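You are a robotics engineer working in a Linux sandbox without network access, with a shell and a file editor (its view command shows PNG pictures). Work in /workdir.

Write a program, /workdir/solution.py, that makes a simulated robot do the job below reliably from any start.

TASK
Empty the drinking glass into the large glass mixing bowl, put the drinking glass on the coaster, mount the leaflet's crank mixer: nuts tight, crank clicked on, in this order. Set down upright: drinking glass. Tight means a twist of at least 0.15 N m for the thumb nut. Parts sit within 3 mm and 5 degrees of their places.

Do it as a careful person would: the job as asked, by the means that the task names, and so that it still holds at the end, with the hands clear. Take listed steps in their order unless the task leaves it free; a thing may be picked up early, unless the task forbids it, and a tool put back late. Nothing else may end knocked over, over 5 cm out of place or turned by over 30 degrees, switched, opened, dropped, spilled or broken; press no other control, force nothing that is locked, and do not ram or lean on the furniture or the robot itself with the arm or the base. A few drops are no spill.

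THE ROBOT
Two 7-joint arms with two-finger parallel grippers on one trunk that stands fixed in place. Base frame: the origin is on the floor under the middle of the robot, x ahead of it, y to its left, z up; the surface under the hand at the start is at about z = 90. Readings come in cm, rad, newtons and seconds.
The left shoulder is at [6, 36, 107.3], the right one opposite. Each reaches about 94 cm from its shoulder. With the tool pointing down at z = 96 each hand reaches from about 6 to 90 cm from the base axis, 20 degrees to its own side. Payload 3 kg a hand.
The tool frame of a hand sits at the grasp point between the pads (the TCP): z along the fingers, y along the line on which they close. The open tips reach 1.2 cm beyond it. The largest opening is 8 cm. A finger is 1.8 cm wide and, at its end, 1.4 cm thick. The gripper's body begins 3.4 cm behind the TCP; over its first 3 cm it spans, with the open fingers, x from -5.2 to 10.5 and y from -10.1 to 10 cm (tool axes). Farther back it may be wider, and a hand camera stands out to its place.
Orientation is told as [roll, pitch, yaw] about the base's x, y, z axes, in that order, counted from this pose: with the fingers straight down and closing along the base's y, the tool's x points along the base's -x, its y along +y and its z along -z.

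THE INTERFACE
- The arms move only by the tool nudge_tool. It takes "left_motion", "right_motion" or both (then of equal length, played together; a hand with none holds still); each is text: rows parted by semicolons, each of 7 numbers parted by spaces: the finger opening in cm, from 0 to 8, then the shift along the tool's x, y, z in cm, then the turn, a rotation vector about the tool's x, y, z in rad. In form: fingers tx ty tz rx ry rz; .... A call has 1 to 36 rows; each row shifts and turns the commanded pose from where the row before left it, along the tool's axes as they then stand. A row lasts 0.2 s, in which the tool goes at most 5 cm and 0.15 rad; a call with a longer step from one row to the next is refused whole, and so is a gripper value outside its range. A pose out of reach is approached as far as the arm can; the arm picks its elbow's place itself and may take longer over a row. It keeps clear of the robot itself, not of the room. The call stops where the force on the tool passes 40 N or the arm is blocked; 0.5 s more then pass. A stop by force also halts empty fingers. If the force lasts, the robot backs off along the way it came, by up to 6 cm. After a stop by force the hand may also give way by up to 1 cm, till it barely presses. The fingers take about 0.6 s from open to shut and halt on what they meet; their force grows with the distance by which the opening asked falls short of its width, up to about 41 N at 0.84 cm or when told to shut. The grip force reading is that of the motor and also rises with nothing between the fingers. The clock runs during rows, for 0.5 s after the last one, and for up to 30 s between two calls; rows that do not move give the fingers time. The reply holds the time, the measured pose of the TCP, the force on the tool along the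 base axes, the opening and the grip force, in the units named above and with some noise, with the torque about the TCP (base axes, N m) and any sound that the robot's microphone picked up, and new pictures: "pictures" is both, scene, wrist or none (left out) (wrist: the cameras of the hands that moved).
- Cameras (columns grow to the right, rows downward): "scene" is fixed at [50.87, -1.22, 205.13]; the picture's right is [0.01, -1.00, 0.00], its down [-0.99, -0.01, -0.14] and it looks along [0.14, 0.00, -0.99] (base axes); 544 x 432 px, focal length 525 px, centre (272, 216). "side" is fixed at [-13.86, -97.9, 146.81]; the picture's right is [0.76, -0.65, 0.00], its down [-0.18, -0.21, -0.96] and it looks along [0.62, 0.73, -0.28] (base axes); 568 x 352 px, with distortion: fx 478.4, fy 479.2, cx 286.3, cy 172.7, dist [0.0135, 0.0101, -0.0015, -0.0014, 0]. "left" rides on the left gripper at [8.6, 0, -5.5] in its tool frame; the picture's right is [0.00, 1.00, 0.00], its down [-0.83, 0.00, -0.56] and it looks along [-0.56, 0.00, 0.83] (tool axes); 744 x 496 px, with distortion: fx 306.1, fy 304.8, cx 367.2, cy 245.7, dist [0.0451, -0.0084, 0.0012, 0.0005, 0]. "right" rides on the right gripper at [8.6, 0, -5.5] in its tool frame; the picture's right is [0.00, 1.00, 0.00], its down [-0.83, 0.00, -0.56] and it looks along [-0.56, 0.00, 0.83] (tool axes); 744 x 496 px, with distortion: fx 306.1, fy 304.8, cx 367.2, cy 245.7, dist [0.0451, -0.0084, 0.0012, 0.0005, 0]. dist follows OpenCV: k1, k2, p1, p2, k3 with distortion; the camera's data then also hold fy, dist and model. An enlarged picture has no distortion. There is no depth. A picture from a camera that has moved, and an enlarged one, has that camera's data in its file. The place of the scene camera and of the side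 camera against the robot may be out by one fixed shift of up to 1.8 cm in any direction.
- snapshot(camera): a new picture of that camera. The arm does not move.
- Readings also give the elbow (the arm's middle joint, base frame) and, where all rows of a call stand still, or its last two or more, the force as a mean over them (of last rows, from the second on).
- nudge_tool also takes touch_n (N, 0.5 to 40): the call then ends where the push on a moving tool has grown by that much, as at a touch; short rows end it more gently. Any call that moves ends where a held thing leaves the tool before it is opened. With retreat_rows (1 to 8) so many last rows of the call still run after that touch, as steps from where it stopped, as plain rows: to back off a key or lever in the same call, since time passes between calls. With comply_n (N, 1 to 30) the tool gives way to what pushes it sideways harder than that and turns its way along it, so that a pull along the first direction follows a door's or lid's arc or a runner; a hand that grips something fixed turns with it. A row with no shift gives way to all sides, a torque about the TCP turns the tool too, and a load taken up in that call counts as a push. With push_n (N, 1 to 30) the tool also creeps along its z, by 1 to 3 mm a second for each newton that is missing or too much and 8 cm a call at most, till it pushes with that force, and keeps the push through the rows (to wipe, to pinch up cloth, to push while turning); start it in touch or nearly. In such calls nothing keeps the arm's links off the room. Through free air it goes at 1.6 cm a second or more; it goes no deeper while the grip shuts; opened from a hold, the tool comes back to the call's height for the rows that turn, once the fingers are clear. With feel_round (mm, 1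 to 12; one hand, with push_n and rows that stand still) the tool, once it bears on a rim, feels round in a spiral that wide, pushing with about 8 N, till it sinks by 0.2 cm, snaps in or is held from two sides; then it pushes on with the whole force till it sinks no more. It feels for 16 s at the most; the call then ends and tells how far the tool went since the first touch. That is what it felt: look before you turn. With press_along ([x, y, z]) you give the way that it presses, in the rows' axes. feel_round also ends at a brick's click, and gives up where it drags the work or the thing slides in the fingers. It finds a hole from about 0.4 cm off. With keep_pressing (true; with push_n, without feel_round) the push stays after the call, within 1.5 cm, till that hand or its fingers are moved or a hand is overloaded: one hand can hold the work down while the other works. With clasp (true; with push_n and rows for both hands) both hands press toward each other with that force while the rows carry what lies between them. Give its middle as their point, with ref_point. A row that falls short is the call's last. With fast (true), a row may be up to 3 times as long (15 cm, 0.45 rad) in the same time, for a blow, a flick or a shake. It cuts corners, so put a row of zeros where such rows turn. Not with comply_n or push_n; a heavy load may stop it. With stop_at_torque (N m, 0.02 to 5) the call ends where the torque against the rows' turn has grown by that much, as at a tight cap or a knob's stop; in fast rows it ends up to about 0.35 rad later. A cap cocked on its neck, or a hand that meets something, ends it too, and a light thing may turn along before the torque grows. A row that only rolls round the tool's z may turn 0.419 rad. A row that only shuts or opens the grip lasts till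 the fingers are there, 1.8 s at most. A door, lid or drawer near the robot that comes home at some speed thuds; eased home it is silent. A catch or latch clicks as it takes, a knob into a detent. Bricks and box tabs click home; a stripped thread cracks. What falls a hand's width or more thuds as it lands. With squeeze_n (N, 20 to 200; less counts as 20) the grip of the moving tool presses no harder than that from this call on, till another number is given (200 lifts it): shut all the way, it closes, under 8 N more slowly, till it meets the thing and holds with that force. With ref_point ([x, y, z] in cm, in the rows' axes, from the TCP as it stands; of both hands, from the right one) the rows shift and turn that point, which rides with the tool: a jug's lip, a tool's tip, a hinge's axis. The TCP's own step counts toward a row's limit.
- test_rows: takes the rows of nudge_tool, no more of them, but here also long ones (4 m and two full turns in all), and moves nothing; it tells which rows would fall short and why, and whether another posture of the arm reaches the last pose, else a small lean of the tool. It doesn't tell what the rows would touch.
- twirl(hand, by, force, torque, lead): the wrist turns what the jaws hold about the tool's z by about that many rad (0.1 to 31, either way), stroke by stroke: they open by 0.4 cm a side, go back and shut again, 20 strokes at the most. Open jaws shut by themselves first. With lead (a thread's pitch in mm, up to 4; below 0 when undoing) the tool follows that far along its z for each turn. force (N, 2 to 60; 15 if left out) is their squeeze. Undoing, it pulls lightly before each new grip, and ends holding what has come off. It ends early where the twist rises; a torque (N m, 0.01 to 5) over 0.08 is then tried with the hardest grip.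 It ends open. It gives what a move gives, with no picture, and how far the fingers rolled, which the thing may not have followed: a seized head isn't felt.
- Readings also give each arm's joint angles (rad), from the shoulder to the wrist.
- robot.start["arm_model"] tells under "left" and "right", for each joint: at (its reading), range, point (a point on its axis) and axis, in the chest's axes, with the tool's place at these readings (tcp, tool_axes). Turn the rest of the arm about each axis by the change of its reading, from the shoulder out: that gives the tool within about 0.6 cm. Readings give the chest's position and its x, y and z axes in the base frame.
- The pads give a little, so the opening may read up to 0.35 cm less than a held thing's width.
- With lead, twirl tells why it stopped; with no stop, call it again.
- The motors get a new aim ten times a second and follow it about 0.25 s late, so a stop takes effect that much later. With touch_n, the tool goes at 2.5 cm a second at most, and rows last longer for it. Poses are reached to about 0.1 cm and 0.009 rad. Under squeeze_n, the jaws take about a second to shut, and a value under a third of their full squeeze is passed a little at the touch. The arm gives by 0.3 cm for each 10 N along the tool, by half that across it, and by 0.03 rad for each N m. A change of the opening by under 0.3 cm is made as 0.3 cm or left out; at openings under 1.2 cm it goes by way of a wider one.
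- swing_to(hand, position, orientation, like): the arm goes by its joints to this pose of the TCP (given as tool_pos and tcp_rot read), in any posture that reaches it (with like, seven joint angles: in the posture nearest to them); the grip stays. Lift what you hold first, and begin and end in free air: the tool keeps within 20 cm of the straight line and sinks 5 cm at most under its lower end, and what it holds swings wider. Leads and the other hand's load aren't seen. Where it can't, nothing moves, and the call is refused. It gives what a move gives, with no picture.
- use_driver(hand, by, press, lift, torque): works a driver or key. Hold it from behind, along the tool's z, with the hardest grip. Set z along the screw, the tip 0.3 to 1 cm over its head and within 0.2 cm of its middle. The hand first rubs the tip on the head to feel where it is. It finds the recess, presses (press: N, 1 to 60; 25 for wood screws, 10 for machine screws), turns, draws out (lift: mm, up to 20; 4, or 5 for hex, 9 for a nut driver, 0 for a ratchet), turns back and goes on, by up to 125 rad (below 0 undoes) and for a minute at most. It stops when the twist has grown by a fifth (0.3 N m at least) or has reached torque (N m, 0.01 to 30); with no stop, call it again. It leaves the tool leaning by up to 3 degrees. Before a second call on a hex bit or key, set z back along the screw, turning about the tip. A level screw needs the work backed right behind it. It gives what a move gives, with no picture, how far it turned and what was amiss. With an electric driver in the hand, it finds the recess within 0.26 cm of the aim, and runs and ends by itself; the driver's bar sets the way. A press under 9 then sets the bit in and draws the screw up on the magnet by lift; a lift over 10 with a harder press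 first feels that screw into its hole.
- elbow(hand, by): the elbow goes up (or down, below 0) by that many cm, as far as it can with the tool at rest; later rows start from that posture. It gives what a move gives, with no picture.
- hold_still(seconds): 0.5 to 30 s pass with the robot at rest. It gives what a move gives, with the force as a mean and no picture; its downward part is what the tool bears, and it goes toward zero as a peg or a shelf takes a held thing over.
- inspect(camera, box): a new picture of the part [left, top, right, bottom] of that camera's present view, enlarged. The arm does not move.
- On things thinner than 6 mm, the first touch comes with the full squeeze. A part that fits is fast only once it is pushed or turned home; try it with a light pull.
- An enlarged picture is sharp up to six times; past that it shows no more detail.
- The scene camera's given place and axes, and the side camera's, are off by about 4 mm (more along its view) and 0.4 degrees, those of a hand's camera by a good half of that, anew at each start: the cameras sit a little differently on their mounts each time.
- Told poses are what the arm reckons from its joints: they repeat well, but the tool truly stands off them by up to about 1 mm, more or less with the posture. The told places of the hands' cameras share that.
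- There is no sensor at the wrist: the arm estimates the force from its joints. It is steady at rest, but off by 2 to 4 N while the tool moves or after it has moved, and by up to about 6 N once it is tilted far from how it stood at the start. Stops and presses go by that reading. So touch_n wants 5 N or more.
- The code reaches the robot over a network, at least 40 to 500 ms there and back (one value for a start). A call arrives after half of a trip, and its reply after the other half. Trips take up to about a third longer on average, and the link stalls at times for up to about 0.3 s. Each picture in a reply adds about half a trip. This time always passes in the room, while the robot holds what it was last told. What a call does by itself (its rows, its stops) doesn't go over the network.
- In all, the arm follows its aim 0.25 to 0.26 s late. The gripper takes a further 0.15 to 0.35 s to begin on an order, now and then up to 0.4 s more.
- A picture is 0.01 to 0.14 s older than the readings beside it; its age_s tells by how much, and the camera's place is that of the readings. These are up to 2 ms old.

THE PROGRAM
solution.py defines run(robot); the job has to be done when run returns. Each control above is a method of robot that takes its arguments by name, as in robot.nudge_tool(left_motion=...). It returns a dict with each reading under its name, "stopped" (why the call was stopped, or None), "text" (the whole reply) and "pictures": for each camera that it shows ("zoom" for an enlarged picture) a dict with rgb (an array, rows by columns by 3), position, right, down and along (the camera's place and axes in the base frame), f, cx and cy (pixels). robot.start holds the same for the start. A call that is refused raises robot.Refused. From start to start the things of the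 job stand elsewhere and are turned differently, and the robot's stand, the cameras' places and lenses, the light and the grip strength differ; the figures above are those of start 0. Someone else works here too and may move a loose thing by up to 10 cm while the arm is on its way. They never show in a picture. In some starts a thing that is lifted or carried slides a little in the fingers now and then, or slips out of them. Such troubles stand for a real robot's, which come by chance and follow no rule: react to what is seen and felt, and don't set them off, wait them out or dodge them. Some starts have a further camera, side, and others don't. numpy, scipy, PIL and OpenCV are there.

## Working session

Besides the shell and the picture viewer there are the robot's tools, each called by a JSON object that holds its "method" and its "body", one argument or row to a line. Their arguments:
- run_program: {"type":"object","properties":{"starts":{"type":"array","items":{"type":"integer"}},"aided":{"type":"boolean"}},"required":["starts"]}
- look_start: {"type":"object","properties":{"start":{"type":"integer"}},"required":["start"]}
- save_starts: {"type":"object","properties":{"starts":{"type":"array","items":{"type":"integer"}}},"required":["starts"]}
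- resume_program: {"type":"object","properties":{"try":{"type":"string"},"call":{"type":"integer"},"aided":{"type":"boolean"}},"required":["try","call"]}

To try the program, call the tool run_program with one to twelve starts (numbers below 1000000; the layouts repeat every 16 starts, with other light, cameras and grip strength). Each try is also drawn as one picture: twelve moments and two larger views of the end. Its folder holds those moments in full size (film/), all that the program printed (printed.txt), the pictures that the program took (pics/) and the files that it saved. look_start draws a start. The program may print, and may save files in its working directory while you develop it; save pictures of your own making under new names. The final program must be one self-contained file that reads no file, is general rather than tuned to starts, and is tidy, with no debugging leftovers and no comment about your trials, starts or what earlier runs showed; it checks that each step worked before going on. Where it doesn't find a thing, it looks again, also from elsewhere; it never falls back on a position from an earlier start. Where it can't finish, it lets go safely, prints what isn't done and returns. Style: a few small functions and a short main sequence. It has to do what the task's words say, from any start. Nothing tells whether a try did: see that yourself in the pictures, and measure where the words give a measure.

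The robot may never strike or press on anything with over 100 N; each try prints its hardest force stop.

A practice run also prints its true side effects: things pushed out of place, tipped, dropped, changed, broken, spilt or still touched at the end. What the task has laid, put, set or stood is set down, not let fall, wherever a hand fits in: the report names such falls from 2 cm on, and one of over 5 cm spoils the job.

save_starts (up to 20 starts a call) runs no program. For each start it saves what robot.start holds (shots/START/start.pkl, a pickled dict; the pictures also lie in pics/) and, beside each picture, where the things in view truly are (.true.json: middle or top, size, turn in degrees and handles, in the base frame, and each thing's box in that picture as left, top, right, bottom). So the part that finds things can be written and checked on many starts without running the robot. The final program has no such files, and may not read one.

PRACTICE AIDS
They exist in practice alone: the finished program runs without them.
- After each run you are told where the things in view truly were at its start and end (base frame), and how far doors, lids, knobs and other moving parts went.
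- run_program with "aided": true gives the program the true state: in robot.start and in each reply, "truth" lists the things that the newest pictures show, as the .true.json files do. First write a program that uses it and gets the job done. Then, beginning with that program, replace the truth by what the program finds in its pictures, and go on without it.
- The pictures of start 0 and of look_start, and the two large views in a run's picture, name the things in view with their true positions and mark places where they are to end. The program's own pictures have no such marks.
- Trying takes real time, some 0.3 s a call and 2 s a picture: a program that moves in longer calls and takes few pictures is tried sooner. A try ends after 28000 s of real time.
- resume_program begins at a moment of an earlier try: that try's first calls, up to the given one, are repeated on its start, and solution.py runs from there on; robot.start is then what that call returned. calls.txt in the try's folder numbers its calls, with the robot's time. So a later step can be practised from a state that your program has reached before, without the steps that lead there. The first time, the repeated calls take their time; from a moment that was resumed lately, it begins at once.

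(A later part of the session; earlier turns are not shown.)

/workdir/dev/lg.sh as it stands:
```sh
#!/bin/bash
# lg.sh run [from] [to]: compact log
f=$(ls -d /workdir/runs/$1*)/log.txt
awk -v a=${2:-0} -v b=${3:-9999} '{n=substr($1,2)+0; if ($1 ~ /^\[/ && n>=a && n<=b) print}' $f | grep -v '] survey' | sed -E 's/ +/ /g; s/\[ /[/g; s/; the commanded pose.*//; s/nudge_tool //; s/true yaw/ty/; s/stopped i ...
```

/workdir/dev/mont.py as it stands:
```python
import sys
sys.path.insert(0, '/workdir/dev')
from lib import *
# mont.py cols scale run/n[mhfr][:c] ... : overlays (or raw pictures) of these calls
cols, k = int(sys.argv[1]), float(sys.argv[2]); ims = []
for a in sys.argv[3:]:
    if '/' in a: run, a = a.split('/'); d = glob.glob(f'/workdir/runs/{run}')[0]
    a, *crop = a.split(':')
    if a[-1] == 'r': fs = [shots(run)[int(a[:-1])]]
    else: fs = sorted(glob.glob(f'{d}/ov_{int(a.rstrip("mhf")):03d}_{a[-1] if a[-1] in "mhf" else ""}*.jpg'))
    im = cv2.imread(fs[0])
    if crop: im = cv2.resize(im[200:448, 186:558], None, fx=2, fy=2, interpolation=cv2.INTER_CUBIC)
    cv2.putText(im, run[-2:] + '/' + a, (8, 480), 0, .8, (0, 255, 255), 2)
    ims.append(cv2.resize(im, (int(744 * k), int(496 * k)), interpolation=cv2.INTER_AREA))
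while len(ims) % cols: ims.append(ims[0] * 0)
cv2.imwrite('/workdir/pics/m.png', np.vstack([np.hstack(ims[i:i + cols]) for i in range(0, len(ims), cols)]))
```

```bash
cd /workdir; python dev/mont.py 2 1 032_start86/51r 032_start86/89r 2>&1 | tail -3; for s in 80 84 87 83; do echo == $s; W=170 dev/lg.sh 032_start$s | grep -E "====|TROUBLE|DROP|approach|lower|end clock|VARIANT" | head -60; done
```

```text
== 80
[0] VARIANT [2, 6, 7, 9] {'tnut': 2} /workdir/runs/032_start80
[0] ==== step 0 mount bridge clock 0 real 0
[35] approach bridge left w 4.8 use 2 [64.1 26.63 93. ] lean 0 yaw 0 None
[48] lower bridge on bowl [74.82 -0.01 101.46] lean 0 yaw -90
[55] lowered True off [-0. 0.05 0.01] dist 0.08 q [0.51 0.87 -0.06 0.89 0.04 1.38 -1.1 ]
[58] ==== step 1 mount gearbox clock 99.4 real 303
[61] approach gearbox left w 4 use 2 [60.76 17.22 92.9 ] lean 15 yaw -11 None
[74] lower gearbox on bridge [74.83 -5.02 104.1 ] lean 15 yaw -90
[83] lowered True off [0. -0.09 0.02] dist 0.12 q [0.41 0.89 0.15 0.84 0.11 1.29 -1.09]
[86] ==== step 2 mount nut clock 165.3 real 426
[89] approach nut right w 2.65 use 2 [61.07 -30.15 92.25] lean 0 yaw 60 None
[140] approach nut right w 2.65 use 2 [59.09 -25.27 92.25] lean 0 yaw 1 None
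[157] TROUBLE in go the right arm fell short: out of reach [0.73, 0.73, 0.74]
[159] TROUBLE in look the nut has slipped in the hand [0.16, 0.18, 0.22, 0.27, 0.24, 0.27, 0.21, 0.27, 0.24, 0.24, 0.27, 0.24, 0.26, 0.26, 0.21, 0.29, 0.28, 0.1, -0.4, 0.
[198] approach nut right w 2.65 use 2 [53.16 -2.83 91.45] lean 0 yaw -0 None
[211] lower nut on bridge [74.99 -13.23 104.54] lean 0 yaw 0
[222] lowered True off [-0.01 -0. -0.04] dist 0.05 q [0.24 0.59 0.12 1.3 -0.06 1.24 0.34]
[225] ==== step 3 mount nut 2 clock 376.0 real 652
[229] approach nut left w 2.65 use 1 [52.81 15.77 91.66] lean 26 yaw 30 None
[242] lower nut on table [47.65 6.28 92.6 ] lean 54 yaw 30
[249] lowered True off [-0.06 0.06 -0.24] dist 0.26 q [-0.05 0.48 0.46 1.95 0.53 1.41 0.69]
[256] approach nut left w 2.65 use 1 [47.02 5.99 91.91] lean 17 yaw 44 None
[269] lower nut on table [47.14 6. 91.7 ] lean 28 yaw 31
[276] lowered True off [0.02 -0. -0.03] dist 0.04 q [-1.67 -0.46 2.11 2.12 0.83 1.27 0.5 ]
[284] approach nut left w 2.65 use 2 [47.7 6.11 91.82] lean 25 yaw 30 None
[287] TROUBLE in approach the nut cannot be taken as planned [0.36, 0.35, 0.24, 0.35, 0.42, 0.42, 0.35, 0.67, 0.18, 0.26, -0.24, 0.26, 0.31, 0.34, 0.3, 0.02, 0.24, 0.3, 0
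[319] approach nut left w 2.65 use 2 [47.91 6.15 91.44] lean 0 yaw -0 None
[332] lower nut on bridge [74.64 3.12 104.48] lean 0 yaw 0
[343] lowered True off [-0.05 -0.01 -0.05] dist 0.08 q [0.22 0.82 0.41 0.96 -0.3 1.41 0.56]
[346] ==== step 4 withdraw clock 568.5 real 845
[349] end clock 574.7 real 848
== 84
[0] VARIANT [2, 6, 7, 9] {'tnut': 2} /workdir/runs/032_start84
[0] ==== step 0 mount bridge clock 0 real 0
[37] approach bridge left w 4.8 use 2 [60.27 46.28 93. ] lean 0 yaw -1 None
[50] lower bridge on bowl [70.05 20.05 101.35] lean 0 yaw -90
[57] lowered True off [-0.04 -0.04 -0.01] dist 0.08 q [0.35 0.39 -0.12 1.69 0.05 1.07 -1.36]
[60] ==== step 1 mount gearbox clock 115.1 real 286
[63] approach gearbox left w 4 use 2 [62.05 35.65 92.9 ] lean 15 yaw -1 None
[76] lower gearbox on bridge [70.04 15.06 103.95] lean 15 yaw -90
[87] lowered True off [0.03 -0.01 -0.02] dist 0.06 q [0.22 0.37 0.04 1.67 0.28 1.04 -1.45]
[90] ==== step 2 mount nut clock 200.9 real 450
[93] approach nut right w 2.65 use 2 [53.59 -4.85 92.25] lean 0 yaw -0 None
[143] lower nut on bridge [70.2 6.36 104.55] lean 29 yaw -60
[152] lowered False off [-0.06 -0.03 0.62] dist 0.64 q [0.46 0.81 0.04 0.93 0.41 1.42 1.47]
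[153] lower nut on bridge [70.22 6.37 104.5 ] lean 25 yaw -60
[162] lowered False off [-0.04 0.11 0.59] dist 0.60 q [0.45 0.82 0.04 0.93 0.41 1.42 1.47]
[163] lower nut on bridge [70.17 6.21 104.54] lean 25 yaw -60
[172] lowered False off [0.04 -0.07 0.95] dist 0.96 q [0.45 0.82 0.05 0.92 0.41 1.43 1.48]
[173] lower nut on bridge [70.16 6.19 104.53] lean 25 yaw -60
[182] lowered False off [0. 0.08 0.62] dist 0.63 q [0.45 0.82 0.05 0.92 0.4 1.43 1.47]
[183] lower nut on bridge [70.17 6.21 104.52] lean 25 yaw -60
[192] lowered False off [-0.09 0.1 0.64] dist 0.67 q [0.45 0.81 0.06 0.95 0.4 1.41 1.46]
[193] lower nut on bridge [70.23 6.19 104.52] lean 25 yaw -60
[202] lowered False off [0.03 0.19 0.61] dist 0.64 q [0.45 0.82 0.06 0.93 0.39 1.42 1.48]
[203] lower nut on bridge [70.14 6.2 104.5 ] lean 25 yaw -61
[212] lowered False off [-0.25 0.1 0.53] dist 0.60 q [0.45 0.81 0.06 0.94 0.39 1.41 1.48]
[213] lower nut on bridge [70.21 6.3 104.61] lean 25 yaw -60
[224] lowered False off [0.36 -0.14 0.81] dist 0.90 q [0.43 0.8 0.07 0.95 0.4 1.41 1.47]
[225] lower nut on bridge [69.98 5.79 104.61] lean 25 yaw -61
[236] lowered False off [-0.02 -0.13 0.87] dist 0.89 q [0.44 0.8 0.07 0.95 0.39 1.41 1.49]
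[243] lower nut on table [48.91 7.63 91.76] lean 16 yaw -88
[250] lowered True off [-0.02 -0.01 0.04] dist 0.04 q [1.93 0.81 -1.25 2.07 1.26 0.9 1.54]
[253] TROUBLE in put the nut does not go home [0.58, 0.58, 0.56, 0.55, 0.56, 0.58, 0.57, 0.63, 0.27, 0.36, 0.36, 0.36, 0.34, 0.27, 0.27, 0.3, -0.19, 0.02, 0.22, 0.18, -0.
[288] approach nut left w 2.65 use 2 [49.14 7.94 91.45] lean 0 yaw 0 None
[338] lower nut on bridge [70.45 23.53 104.9 ] lean 40 yaw 44
[349] lowered False off [0.04 0.07 0.84] dist 0.85 q [0.18 0.74 -0.26 1.05 0.64 1.9 0.75]
[350] lower nut on bridge [70.42 23.65 104.9 ] lean 40 yaw 44
[361] lowered False off [-0.07 -0.05 0.83] dist 0.83 q [0.17 0.73 -0.25 1.07 0.63 1.89 0.75]
[362] lower nut on bridge [70.42 23.63 104.9 ] lean 40 yaw 44
[373] lowered False off [0.12 0.07 0.88] dist 0.90 q [0.17 0.73 -0.23 1.06 0.62 1.89 0.76]
[374] lower nut on bridge [70.41 23.63 104.85] lean 40 yaw 44
[385] lowered False off [-0.09 0.09 0.89] dist 0.91 q [0.16 0.72 -0.22 1.08 0.61 1.88 0.76]
[386] lower nut on bridge [70.42 23.62 104.85] lean 40 yaw 44
[397] lowered False off [0.14 -0.08 0.79] dist 0.81 q [0.14 0.73 -0.2 1.05 0.61 1.89 0.76]
[398] lower nut on bridge [70.43 23.66 104.97] lean 40 yaw 44
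[411] lowered False off [-0.13 0.06 1.01] dist 1.03 q [0.24 0.59 -0.24 1.25 0.47 1.68 0.74]
[412] lower nut on bridge [70.5 23.59 104.74] lean 29 yaw 44
[423] lowered False off [0. -0.24 1.05] dist 1.08 q [0.23 0.59 -0.23 1.25 0.48 1.67 0.74]
[424] lower nut on bridge [70.48 23.77 104.68] lean 29 yaw 44
[435] lowered False off [0.05 0.32 0.73] dist 0.80 q [0.22 0.59 -0.22 1.26 0.47 1.67 0.74]
[436] lower nut on bridge [70.49 23.83 104.68] lean 29 yaw 44
[447] lowered False off [0.22 -0.16 0.82] dist 0.89 q [0.24 0.56 -0.22 1.32 0.43 1.59 0.74]
[451] lower nut on table [49.44 8.26 91.73] lean 16 yaw 27
[458] lowered True off [-0.05 0.05 0.01] dist 0.08 q [0.51 0.16 0. 2.3 0.41 0.76 0.69]
[461] TROUBLE in put the nut does not go home [0.59, 0.58, 0.59, 0.59, 0.59, 0.59, 0.59, 0.62, 0.28, 0.3, 0.31, 0.37, 0.37, 0.36, 0.36, 0.33, 0.3, 0.24, -0.21, 0.04, 0.21
[492] approach nut left w 2.65 use 2 [48.98 7.94 91.56] lean 11 yaw 0 None
[495] TROUBLE in approach the nut cannot be taken as planned [0.5, 0.46, 0.47, 0.51, 0.3, 0.49, 0.47, 0.66, -0.15, -0.01, 0.25, 0.32, 0.45, 0.31, 0.26, -0.01, 0.32, 0.26,
[526] approach nut left w 2.65 use 2 [49.07 7.9 91.44] lean 0 yaw -20 None
[539] lower nut on bridge [69.7 7.25 104.59] lean 0 yaw -21
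[552] lowered True off [0.01 0.04 -0.04] dist 0.06 q [0.72 0.53 -0.38 1.42 0.2 1.23 -0.04]
[555] ==== step 3 mount nut 2 clock 1116.7 real 1566
== 87
[0] VARIANT [2, 6, 7, 12, 13] {'tnut': 1, 'tcrank': 1} /workdir/runs/032_start87
[0] ==== step 0 mount bridge clock 0 real 0
[35] approach bridge left w 4.8 use 2 [54.14 26.43 93. ] lean 0 yaw -0 None
[48] lower bridge on bowl [63.8 1.06 101.27] lean 0 yaw -90
[55] lowered True off [-0.09 0.02 0.06] dist 0.15 q [0.55 0.43 -0. 1.62 0. 1.08 -1.03]
[58] ==== step 1 mount gearbox clock 114.7 real 306
[61] approach gearbox left w 4 use 2 [48.97 14.62 92.9 ] lean 0 yaw -6 None
[74] lower gearbox on bridge [63.8 -4.02 104.16] lean 0 yaw -90
[85] lowered True off [0. -0.07 -0. ] dist 0.10 q [0.49 0.51 0.15 1.43 -0.09 1.2 -0.91]
[88] ==== step 2 mount nut clock 173.6 real 378
[91] approach nut right w 2.65 use 2 [48.6 -25.91 92.25] lean 0 yaw 0 None
[141] lower nut on bridge [64.31 -12.49 104.89] lean 40 yaw -30
[152] lowered False off [0.04 0. 1. ] dist 1.00 q [0.1 0.63 0.17 1.22 0.38 1.8 0.79]
[153] lower nut on bridge [64.46 -12.63 104.83] lean 40 yaw -30
[164] lowered False off [-0.11 -0.01 1. ] dist 1.02 q [0.1 0.62 0.17 1.24 0.38 1.8 0.78]
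[165] lower nut on bridge [64.46 -12.61 104.83] lean 40 yaw -30
[176] lowered False off [0.13 0.01 0.87] dist 0.89 q [0.1 0.63 0.18 1.22 0.38 1.8 0.79]
[177] lower nut on bridge [64.43 -12.61 105.28] lean 40 yaw -30
[188] lowered False off [0.03 0.09 0.89] dist 0.90 q [0.1 0.63 0.18 1.22 0.38 1.81 0.8 ]
[189] lower nut on bridge [64.42 -12.6 105.27] lean 40 yaw -30
[200] lowered False off [-0.06 -0.15 0.9 ] dist 0.91 q [0.1 0.62 0.18 1.23 0.38 1.8 0.79]
[201] lower nut on bridge [64.44 -12.57 105.29] lean 40 yaw -30
[212] lowered False off [-0.04 0.19 0.78] dist 0.81 q [0.1 0.62 0.18 1.23 0.39 1.8 0.79]
[213] lower nut on bridge [64.43 -12.61 105.4 ] lean 40 yaw -30
[224] lowered False off [-0.18 -0.06 0.77] dist 0.80 q [0.1 0.62 0.18 1.23 0.38 1.8 0.79]
[225] lower nut on bridge [64.45 -12.61 105.39] lean 40 yaw -30
[236] lowered False off [0.25 -0.01 0.71] dist 0.75 q [0.1 0.64 0.18 1.21 0.38 1.81 0.79]
[237] lower nut on bridge [64.4 -12.58 105.38] lean 40 yaw -30
[248] lowered False off [0.08 -0.26 0.93] dist 0.97 q [0.1 0.62 0.18 1.23 0.38 1.8 0.79]
[253] lower nut on table [44.6 -12.33 92.4 ] lean 21 yaw -23
[260] lowered True off [0.06 0.03 -0.32] dist 0.34 q [0.3 -0.08 0.29 2.68 0.74 0.31 0.29]
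[263] TROUBLE in put the nut does not go home [0.48, 0.48, 0.48, 0.49, 0.48, 0.17, 0.39, 0.72, -0.15, 0.05, 0.32, 0.39, 0.48, 0.41, 0.27, 0.1, 0.47, 0.36, -0.29, 0.32, 0.
[296] approach nut right w 2.65 use 2 [45.18 -11.61 91.45] lean 0 yaw -0 None
[309] lower nut on bridge [63.84 -12.27 104.46] lean 0 yaw -0
[320] lowered True off [-0.01 -0.01 -0.02] dist 0.04 q [0.27 0.25 0.13 1.81 -0.03 1.07 0.41]
[323] ==== step 3 mount crank clock 641.2 real 1046
[326] approach crank right w 2.2 use 2 [55.13 -25.46 92.3 ] lean 0 yaw -79 None
[378] approach crank left w 2.35 use 1 [52.03 1.44 91.89] lean 26 yaw 130 None
[393] lower crank on table [40.98 -5.93 91.93] lean 26 yaw 99
[400] lowered True off [-0. 0. -0.06] dist 0.10 q [2.63 -0.65 -1.88 2.37 -1.11 0.4 -2.93]
[408] approach crank left w 2.35 use 1 [41.06 -6.36 91.8 ] lean 16 yaw 103 None
[421] lower crank on table [40.22 -3.35 93.84] lean 68 yaw 92
[428] lowered True off [-0.02 0.02 -0.2 ] dist 0.20 q [-1.03 -0.71 1.68 2.58 2.22 1.46 0.81]
[436] approach crank left w 2.2 use 2 [45.78 -4.01 91.5 ] lean 0 yaw 0 None
[439] TROUBLE in measure the crank is not where it was [0.02, 0.02, 0.02, 0.02, 0.02, 0.02, 0.02, 0.02, 0.02]
[475] approach crank left w 2.35 use 1 [45.21 4.12 93.82] lean 43 yaw -137 None
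[492] lower crank on table [36.5 -2.76 93.87] lean 43 yaw -121
[499] lowered True off [-0.05 -0.09 -0.07] dist 0.13 q [0.73 0.29 0.41 2.09 -0.71 1.37 -0.59]
[505] approach crank left w 2.2 use 2 [41.45 -5.53 91.5 ] lean 0 yaw -31 None
[518] lower crank on gearbox [63.82 -3.99 107.66] lean 0 yaw -91
[529] lowered True off [-0. 0.05 0.3 ] dist 0.32 q [0.36 0.51 0.34 1.35 -0.17 1.3 -0.88]
[534] ==== step 4 slide_back clock 1014.2 real 1339
[534] ==== step 5 withdraw clock 1014.2 real 1339
[537] end clock 1020.5 real 1342
== 83
[0] VARIANT [2, 6, 7, 12, 13] {'tnut': 1, 'tcrank': 1} /workdir/runs/032_start83
[0] ==== step 0 mount bridge clock 0 real 0
[37] approach bridge left w 4.8 use 2 [68.88 36.58 93. ] lean 0 yaw 0 None
[47] TROUBLE in go the left arm fell short: r 4: the held thing left the tool
[84] approach bridge left w 4.8 use 2 [68.77 36.7 93. ] lean 0 yaw -0 None
[97] lower bridge on bowl [74.96 5.04 101.38] lean 0 yaw -90
[104] lowered True off [-0.05 0. -0.02] dist 0.12 q [0.5 0.76 -0.13 1.09 0.1 1.31 -1.19]
[107] ==== step 1 mount gearbox clock 185.5 real 514
[110] approach gearbox left w 4 use 2 [65.88 26.01 92.9 ] lean 0 yaw -0 None
[123] lower gearbox on bridge [74.98 5.15 104.12] lean 0 yaw -90
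[132] lowered True off [0.09 0.05 -0.02] dist 0.11 q [0.37 0.74 0.08 1.05 -0.05 1.35 -1.13]
[135] ==== step 2 mount nut clock 256.6 real 663
[138] approach nut right w 2.65 use 2 [58.02 -15.74 92.25] lean 0 yaw 0 None
[191] approach nut right w 2.65 use 2 [58.62 -22.69 92.25] lean 0 yaw -0 None
[204] lower nut on bridge [74.96 -3.04 104.53] lean 0 yaw 1
[213] lowered True off [0.02 -0.02 0. ] dist 0.04 q [0.46 0.81 -0.04 0.93 0.02 1.41 0.43]
[216] ==== step 3 mount crank clock 373.7 real 760
[220] approach crank right w 2.35 use 1 [63.18 -21.02 92.69] lean 18 yaw 19 None
[233] lower crank on table [45.53 -20.6 93.79] lean 67 yaw 11
[240] lowered True off [0.05 0.01 -0.02] dist 0.11 q [0.37 0.55 -0.07 1.76 0.14 1.98 0.07]
[246] approach crank left w 2.2 use 2 [45.1 -15.1 91.5] lean 0 yaw -89 None
[259] TROUBLE in go the left arm fell short: r 5: the held thing left the tool
[291] approach crank left w 2.2 use 2 [43.98 -7.98 91.5 ] lean 0 yaw 77 None
[340] approach crank left w 2.35 use 1 [47.08 3.26 91.83] lean 15 yaw -129 None
[353] lower crank on table [44.32 15.51 94.02] lean 67 yaw -94
[360] lowered True off [0.04 0.07 -0.23] dist 0.28 q [0.83 0.39 -0.02 2.06 -0.67 1.71 -0.49]
[366] approach crank left w 2.2 use 2 [49.95 15.94 91.5 ] lean 0 yaw -2 None
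[379] lower crank on gearbox [75.06 5.04 107.58] lean 0 yaw -90
[388] lowered True off [0.05 0.01 -0.27] dist 0.28 q [0.55 0.78 -0.25 0.91 0.17 1.47 -1.22]
[392] ==== step 4 slide_back clock 676.0 real 1061
[392] ==== step 5 withdraw clock 676.0 real 1061
[395] end clock 681.8 real 1064
```

```bash
cd /workdir; W=190 dev/lg.sh 032_start84 93 153; echo; W=190 dev/lg.sh 032_start87 91 153; grep -n "tumble\|def drop\|DROP" dev/hooks.py | head
```

```text
[93] planned in 1 s
[93] approach nut right w 2.65 use 2 [53.59 -4.85 92.25] lean 0 yaw -0 None
[96] meas nut [0.65] n1 moved 0.07 at [53.53 -4.87 91.6 ] yaw -0.1 tilt 0.0 ERR [0.03 -0.07 0. ] ty -81.0 tilt 0
[99] meas nut [0.69] n2 moved 0.03 at [53.52 -4.85 91.6 ] yaw -0.1 tilt 0.0 ERR [0.02 -0.05 0. ] ty -81.0 tilt 0
[100] at [53.44 -4.8 92.24] lean 0 yaw 0 q [0.52 0.26 0.06 2.15 -0.02 0.74 0.6 ]
[102] meas nut [0.63] n1 moved 0.04 at [53.55 -4.82 91.6 ] yaw -0.1 tilt 0.0 ERR [0.05 -0.02 0. ] ty -81.0 tilt 0
[102] closed 2.59 29.4
[104] held nut [0.66, 0.69, 0.71] 0.71 slid 0.05 w 2.59 at [53.53 -4.85 97.34] yaw -0.1 tilt 0.0 ERR [0.03 -0.05 -0.06] ty -81.0 tilt 0
[106] TUMBLE nut at [48.49 8.96 99.34] tilt 74.48583141349206
[110] PRINT the held thing left the tool
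[110] LETGO
[112] held nut [0.02, 0.02, 0.04] 0.49 slid 9.16 w 2.56 at [46.16 12.58 106.52] yaw 57.3 tilt 76.1 ERR [-0.24 -0.12 -0.08] ty -15.0 tilt 74
[143] lower nut on bridge [70.2 6.36 104.55] lean 29 yaw -60
[145] held nut [0.48, 0.48, 0.51] 0.52 slid 0.00 w 2.56 at [66.95 5.13 106.02] yaw -60.3 tilt 0.1 ERR [-0.05 0.23 0.12] ty -137.0 tilt 29
[147] held nut [0.36, 0.46, 0.54] 0.54 slid 0.20 w 2.56 at [69.97 6.93 106.12] yaw -60.3 tilt 3.6 ERR [-0.13 0.33 0.22] ty -137.0 tilt 29
[147] meas bridge [0.72] n2 moved 0.16 at [70.1 15.07 101.65] yaw -90.3 tilt 0.0 ERR [0.1 -0.03 0.05] ty -90.0 tilt 0
[151] right [70.15, 6.34, 105.12] F [-0.4, -1.3, 4.6] op 2.56 ["r 13: TOUCH
[152] held nut [0.38, 0.49, 0.49] 0.49 slid 0.16 w 2.56 at [70. 6.84 104.45] yaw -60.3 tilt 0.4 ERR [-0.1 0.34 0.15] ty -137.0 tilt 25
[152] lowered False off [-0.06 -0.03 0.62] dist 0.64 q [0.46 0.81 0.04 0.93 0.41 1.42 1.47]
[153] lower nut on bridge [70.22 6.37 104.5 ] lean 25 yaw -60

[91] planned in 1 s
[91] approach nut right w 2.65 use 2 [48.6 -25.91 92.25] lean 0 yaw 0 None
[94] meas nut [0.73] n1 moved 0.06 at [48.65 -25.88 91.6 ] yaw 0.3 tilt 0.0 ERR [0.25 0.02 0. ] ty -81.0 tilt 0
[97] meas nut [0.76] n2 moved 0.04 at [48.66 -25.89 91.6 ] yaw 0.3 tilt 0.0 ERR [0.26 0.01 0. ] ty -81.0 tilt 0
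[98] at [48.73 -25.88 92.25] lean 0 yaw 1 q [0.27 -0.07 -0.04 2.59 -0.01 0.62 0.23]
[100] meas nut [0.64] n1 moved 0.02 at [48.66 -25.87 91.6 ] yaw 0.3 tilt 0.0 ERR [0.16 -0.07 -0. ] ty -80.0 tilt 0
[100] closed 2.59 37.2
[102] held nut [0.7, 0.72, 0.72] 0.72 slid 0.02 w 2.59 at [48.61 -25.96 97.34] yaw 0.3 tilt 0.0 ERR [0.21 -0.06 -0.06] ty -80.0 tilt 0
[104] TUMBLE nut at [43.04 1.08 99.43] tilt 74.25714386544739
[108] PRINT the held thing left the tool
[108] LETGO
[110] held nut [0.03, 0.03, 0.05] 0.44 slid 9.02 w 2.56 at [43.32 5.12 106.49] yaw 39.0 tilt 77.9 ERR [0.62 -0.48 -0.21] ty -45.0 tilt 74
[141] lower nut on bridge [64.31 -12.49 104.89] lean 40 yaw -30
[143] held nut [0.42, 0.44, 0.47] 0.48 slid 0.14 w 2.56 at [65.47 -9.08 106.11] yaw -30.2 tilt 0.2 ERR [0.17 -0.08 -0.29] ty -108.0 tilt 39
[145] held nut [0.48, 0.49, 0.49] 0.5 slid 0.00 w 2.56 at [62.07 -15.03 106.08] yaw -30.1 tilt 0.3 ERR [0.17 -0.13 -0.32] ty -108.0 tilt 39
[147] held nut [0.45, 0.48, 0.49] 0.5 slid 0.09 w 2.56 at [63.78 -12.28 105.99] yaw -30.1 tilt 0.3 ERR [0.18 -0.08 -0.31] ty -108.0 tilt 39
[147] meas bridge [0.75] n3 moved 0.22 at [63.91 -4.08 101.65] yaw -89.9 tilt 0.0 ERR [0.21 -0.08 0.05] ty -90.0 tilt 0
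[151] right [64.5, -12.62, 105.83] F [4.2, 1.8, 2.5] op 2.56 ["r 7: TOUCH
[152] held nut [0.47, 0.47, 0.48] 0.49 slid 0.00 w 2.56 at [63.96 -12.28 104.83] yaw -30.1 tilt 0.3 ERR [0.26 -0.08 -0.37] ty -108.0 tilt 39
[152] lowered False off [0.04 0. 1. ] dist 1.00 q [0.1 0.63 0.17 1.22 0.38 1.8 0.79]
[153] lower nut on bridge [64.46 -12.63 104.83] lean 40 yaw -30
```

```bash
cd /workdir; cat dev/hooks.py
```

```text
# ================================================================ development hooks
import base64, pickle, time, traceback
np.set_printoptions(precision=2, suppress=True, linewidth=200)
_log = open('log.txt', 'w')
_S = dict(calls=0, truth=[], clock=0, pic=0, t0=time.time())
def log(*a):
    print(f"[{_S['calls']}]", *a, file=_log, flush=True)
class Proxy:
    def __init__(s, r): s.r, s.start, s.Refused = r, r.start, r.Refused
    def __getattr__(s, name):
        def call(**k):
            rep = getattr(s.r, name)(**k); _S['calls'] += 1
            if isinstance(rep, dict):
                if name == 'snapshot': _S['truth'] = rep.get('truth') or []; _S['pic'] = _S['calls']
                _S['clock'] = rep.get('clock', _S['clock'])
                extra = [l.replace('the force on the tool changed by as much as was asked', 'TOUCH')[:100] for l in rep.get('text', '').split('\n') if l.startswith(('stopped', 'heard', 'fingers rolled')) or 'short' in l]
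                if name == 'test_rows':
                    if extra: log('    test', rep['text'][:150])
                    return rep
                if name == 'swing_to': log('    swing', k['hand'])
                if 'stop_at_torque' in k: extra.append(rep[('left' if 'left_motion' in k else 'right') + '_moment'])
                side = k.get('hand') or ('left' if 'left_motion' in k else 'right')
                if name == 'twirl' or extra or 'push_n' in k or (_VERBOSE and name == 'nudge_tool'):
                    log('   ', name, side, {a: b for a, b in k.items() if a in ('touch_n', 'push_n')}, rep.get(side + '_tool_pos'), 'F', rep.get(side + '_ft_force'), 'op', rep.get(side + '_opening'), extra)
            return rep
        return call
_NAMES = {'bowl': ['large glass mixing bowl'], 'bridge': ['mixer bridge'], 'glass': ['drinking glass'], 'nut': ['thumb nut']}
_MID = {'glass': (0, 0, 5.4), 'bowl': (0, 0, 5.15), 'coaster': (0, 0, .3), 'bridge': (0, 0, .3), 'beater': (0, 0, -3.8), 'gearbox': (0, 0, 2.35), 'nut': (0, 0, .8), 'crank': (2.85, 0, 2.3)}
def _err(th):
    if th.kind not in _MID: return ''
    c = apply(th.pose, _MID[th.kind])
    T = [t for t in _S['truth'] if t['name'] in _NAMES.get(th.kind, [th.kind]) and 'centre' in t]
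    tilt = np.degrees(np.arccos(min(1, th.pose[2, 2])))
    txt = f"at {c} yaw {np.degrees(heading(th.pose[:3, 0])):.1f} tilt {tilt:.1f}"
    if T:
        t = min(T, key=lambda t: norm(c - t['centre'])); txt += f" ERR {c - t['centre']} true yaw {t.get('yaw')} tilt {t.get('tilt')}"
    return txt
def _overlay(view, th, tag):
    im = (np.exp(view.image) - 16).clip(0, 255).astype(np.uint8)[:, :, ::-1].copy()
    m = match_edges(th.shape, th.pose, view, .06)
    for u, r in zip(view.project(m[:, :3]), m):
        ok = r[7] * np.exp(-.5 * (r[6] / .08) ** 2) > .4
        cv2.circle(im, tuple((u * 16).astype(int)), 18, (0, 255, 0) if ok else (255, 0, 255), -1, cv2.LINE_AA, 4)
    cv2.putText(im, f"{_S['pic']} {tag} {th.kind}", (8, 24), 0, .8, (0, 255, 255), 2)
    cv2.imwrite(f"ov_{_S['pic']:03d}_{tag}_{th.kind.replace(' ', '')}.jpg", im)
_refit = Thing.refit
def _refit2(s, views, *a, **k):
    r = _refit(s, views, *a, **k); _S['refits'] = _S.get('refits', [])[-3:] + [r[0]]; _S['scores'] = _S.get('scores', []) + [round(float(r[1]), 2)]; _S['views'] = views; _S['tried'] = Thing(s.kind, r[0]); return r
Thing.refit = _refit2
def _wrap(cls, name, before=None, after=None):
    f = getattr(cls, name)
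    def g(s, *a, **k):
        if before: before(s, *a)
        try: r = f(s, *a, **k)
        except Trouble as e:
            if not getattr(e, 'seen', 0):
                e.seen = 1; log('TROUBLE in', name, e, _S.get('scores'))
                if name in ('look', 'measure'): _overlay(_S['views'][-1], _S['tried'], 'fail')
            raise
        if after: after(s, r, *a)
        return r
    setattr(cls, name, g)
def _clear(*a): _S['scores'] = []
_stroke = stroke
def stroke(arm, *a):
    r = _stroke(arm, *a); log('   stroke', a, r, 'q7 %.2f' % arm.joints[6]); return r
_screw = screw
def screw(cell):
    try: _screw(cell)
    finally: log('  nuts', [(round(n.at[2] - cell.all('gearbox')[0].at[2], 2), n.tight) for n in cell.all('nut')], [t['centre'] for t in _S['truth'] if 'nut' in t['name']])
def _probe(arm, tag, n):
    wound = arm.spare_roll()[0]; arm.roll(wound + 0.5); m = lambda: arm.reply[arm.side + '_moment'][2]
    arm.send(np.zeros((3, 6))); out = [m()]; arm.set_fingers(0); arm.send(np.zeros((3, 6))); out.append(m()); q = arm.joints[6]
    for _ in range(n):
        arm.send([(0, 0, 0, 0, 0, 0.03)] + [(0,) * 6] * 2); out.append((round(abs(arm.joints[6] - q), 3).item(), m()))
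        if abs(m() - out[1]) > 0.9: break
    f = arm.reply[arm.side + '_finger_force']; arm.set_fingers(arm.grasp.opening); arm.send(np.zeros((3, 6))); log('   PROBE', tag, arm.side, 'grip', f, out, m())
    arm.roll(arm.spare_roll()[0] - wound)
_run_down = run_down
def run_down(arm, nut, gearbox):
    first = _S['downs'] = _S.get('downs', 0) + 1
    if first == 1 and _PROBE: _probe(arm, 'loose', 6)
    r = _run_down(arm, nut, gearbox); log('   ran down', r)
    if first == 1 and _PROBE: _probe(arm, 'tight', 14)
    return r
_PROBE = False
_centre = centre
def centre(cell, kind):
    try: _centre(cell, kind)
    finally:
        T = {t['name']: np.array(t['centre']) for t in _S['truth'] if 'centre' in t}
        log('  centred', kind, 'est', (cell.all('gearbox')[0].at - cell.all('bowl')[0].at)[:2], 'true', [(T[n] - T['large glass mixing bowl'])[:2] for n in ('gearbox', 'mixer bridge') if n in T and 'large glass mixing bowl' in T])
STEPS[:] = [(s[0], centre, *s[2:]) if s[1] is _centre else s for s in STEPS]
STEPS[:] = [(s[0], screw) if s[1] is _screw else s for s in STEPS]
def _after_look(c, r, arm):
    if arm.held:
        log('  held', arm.held.kind, _S['scores'][:3], max(_S['scores']), 'slid %.2f' % arm.held.distance(arm.pose @ _S['grip']), 'w', arm.width, _err(arm.held)); _overlay(_S['views'][-1], arm.held, 'held')
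def _before_look(c, arm): _clear(); _S['grip'] = arm.grip
_wrap(Cell, 'look', _before_look, _after_look)
_wrap(Cell, 'measure', _clear, lambda c, r, th, views, *a: (log('  meas', th.kind, _S['scores'], f'n{len(views)} moved {r:.2f}', _err(th)), _overlay(views[-1], th, 'meas')))
_wrap(Cell, 'survey', None, lambda c, r, *a: log('survey', ' '.join(f'{t.kind}:{t.score:.2f}@{t.at[:2].round(0)}' for t in c.things)))
def _tdesc(T): return f"{place(T)} lean {np.degrees(np.arccos(-T[2,2])):.0f} yaw {np.degrees(heading(-T[:3,0])):.0f}"
_wrap(Cell, 'approach', lambda c, room, part, p: log('approach', part.kind, p.arm.side, 'w', p.grasp.width, 'use', p.grasp.use, _tdesc(p.entry[-1]), p.push), lambda c, r, room, part, p: log('  at', _tdesc(p.arm.pose), 'q', p.arm.joints))
_wrap(Cell, 'close', None, lambda c, r, arm, part: log('  closed', arm.width, arm.reply[arm.side + '_finger_force']))
_wrap(Cell, 'take')
_wrap(Cell, 'lower', lambda c, arm, seat, pose, *a: log('lower', arm.held.kind, 'on', 'table' if seat.base is c.table else seat.base.kind, _tdesc(seat.base.pose @ pose @ inv(arm.grip))),
      lambda c, r, arm, seat, pose, *a: log('  lowered', r, 'off', arm.held.at - place(seat.base.pose @ pose), 'dist %.2f' % arm.held.distance(seat.base.pose @ pose), 'q', arm.joints))
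_wrap(Cell, 'put', None, lambda c, r, *a: log('put done'))
_wrap(Arm, 'drag', None, lambda a, r, m, *_: log('  dragged', m, r, 'w', a.width, a.reply[a.side + '_ft_force']))
def _dump(cell, k):
    ix = lambda t: cell.things.index(t) if t in cell.things else None
    st = dict(step=k, calls=_S['calls'], things=[{**t.__dict__, 'shape': None, 'base': ix(t.base)} for t in cell.things],
              cell={a: None if a == 'planned' else [] if a in ('missed', 'glimpses') else b for a, b in cell.__dict__.items() if a not in ('robot', 'arms', 'things', 'table')},
              arms=[{**a.__dict__, 'robot': None, 'reply': None, 'held': ix(a.held), 'grasp': a.grasp and tuple(a.grasp)} for a in cell.arms])
    pickle.dump(st, open(f'state_{k:02d}.pkl', 'wb'))
def _restore(robot, st):
    cell = Cell.__new__(Cell); cell.__dict__.update(st['cell']); cell.robot = robot; cell.table = Thing('coaster', shift(z=TABLE))
    cell.things = [Thing(d['kind'], d['pose']) for d in st['things']]
    for t, d in zip(cell.things, st['things']): t.__dict__.update({**d, 'shape': t.shape, 'base': None if d['base'] is None else cell.things[d['base']]})
    cell.arms = []
    for d in st['arms']:
        a = Arm.__new__(Arm); a.__dict__.update(d); a.robot = robot; a.held = None if d['held'] is None else cell.things[d['held']]; a.grasp = d['grasp'] and Grasp(*d['grasp']); cell.arms.append(a)
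    _S['calls'] = st['calls']
    return cell
_attempt = attempt
_wrap(Cell, 'let_go', lambda c: log('LETGO'))
_wrap(Cell, 'put_aside', lambda *a: log('ASIDE'))
_wrap(Cell, 'release', lambda c, arm, part: arm.held and arm.glass_slipped and log('WEDGED'))
_wrap(Cell, 'set_down', lambda *a: log('SETDOWN'))
_wrap(Cell, 'plan', lambda *a: _S.update(tp=time.process_time()), lambda *a: log('planned in %.0f s' % (time.process_time() - _S['tp'])))
_wrap(Arm, 'go')
_print = print
def print(*a, **k):
    _print(*a, **k)
    if 'file' not in k:
        if isinstance(a[0], Exception) and not isinstance(a[0], Trouble): log('CRASH', traceback.format_exc())
        log('PRINT', *a); _S['troubles'] = _S.get('troubles', []) + [str(a)]
        if 'left the tool' in str(a): _S['troubles'].pop()
        if _S['troubles'].count(str(a)) >= 3 or len(_S['troubles']) > 8 or _S['clock'] > 3000: log('ABORT'); raise SystemExit
def attempt(cell, step, *details):
    k = _S['step'] = _S.get('step', -1) + 1
    try: _dump(cell, k)
    except Exception as e: log('no dump', e)
    log('==== step', k, step.__name__, *details, 'clock', _S['clock'], 'real %.0f' % (time.time() - _S['t0']))
    if k >= _LAST: raise SystemExit
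    return _attempt(cell, step, *details)
_run = run
def run(robot):
    robot = Proxy(robot)
    try:
        if _RESUME:
            st = pickle.loads(base64.b64decode(_RESUME)); cell = _restore(robot, st); _S['step'] = st['step'] - 1
            del STEPS[:st['step']]; Cell.__new__ = lambda *a: cell; Cell.__init__ = lambda *a: None
            _run(robot)
        else: _run(robot)
    except SystemExit: pass
    except Exception: log(traceback.format_exc()); _print(traceback.format_exc()[-150:])
    log('end clock', _S['clock'], 'real %.0f' % (time.time() - _S['t0']))
```

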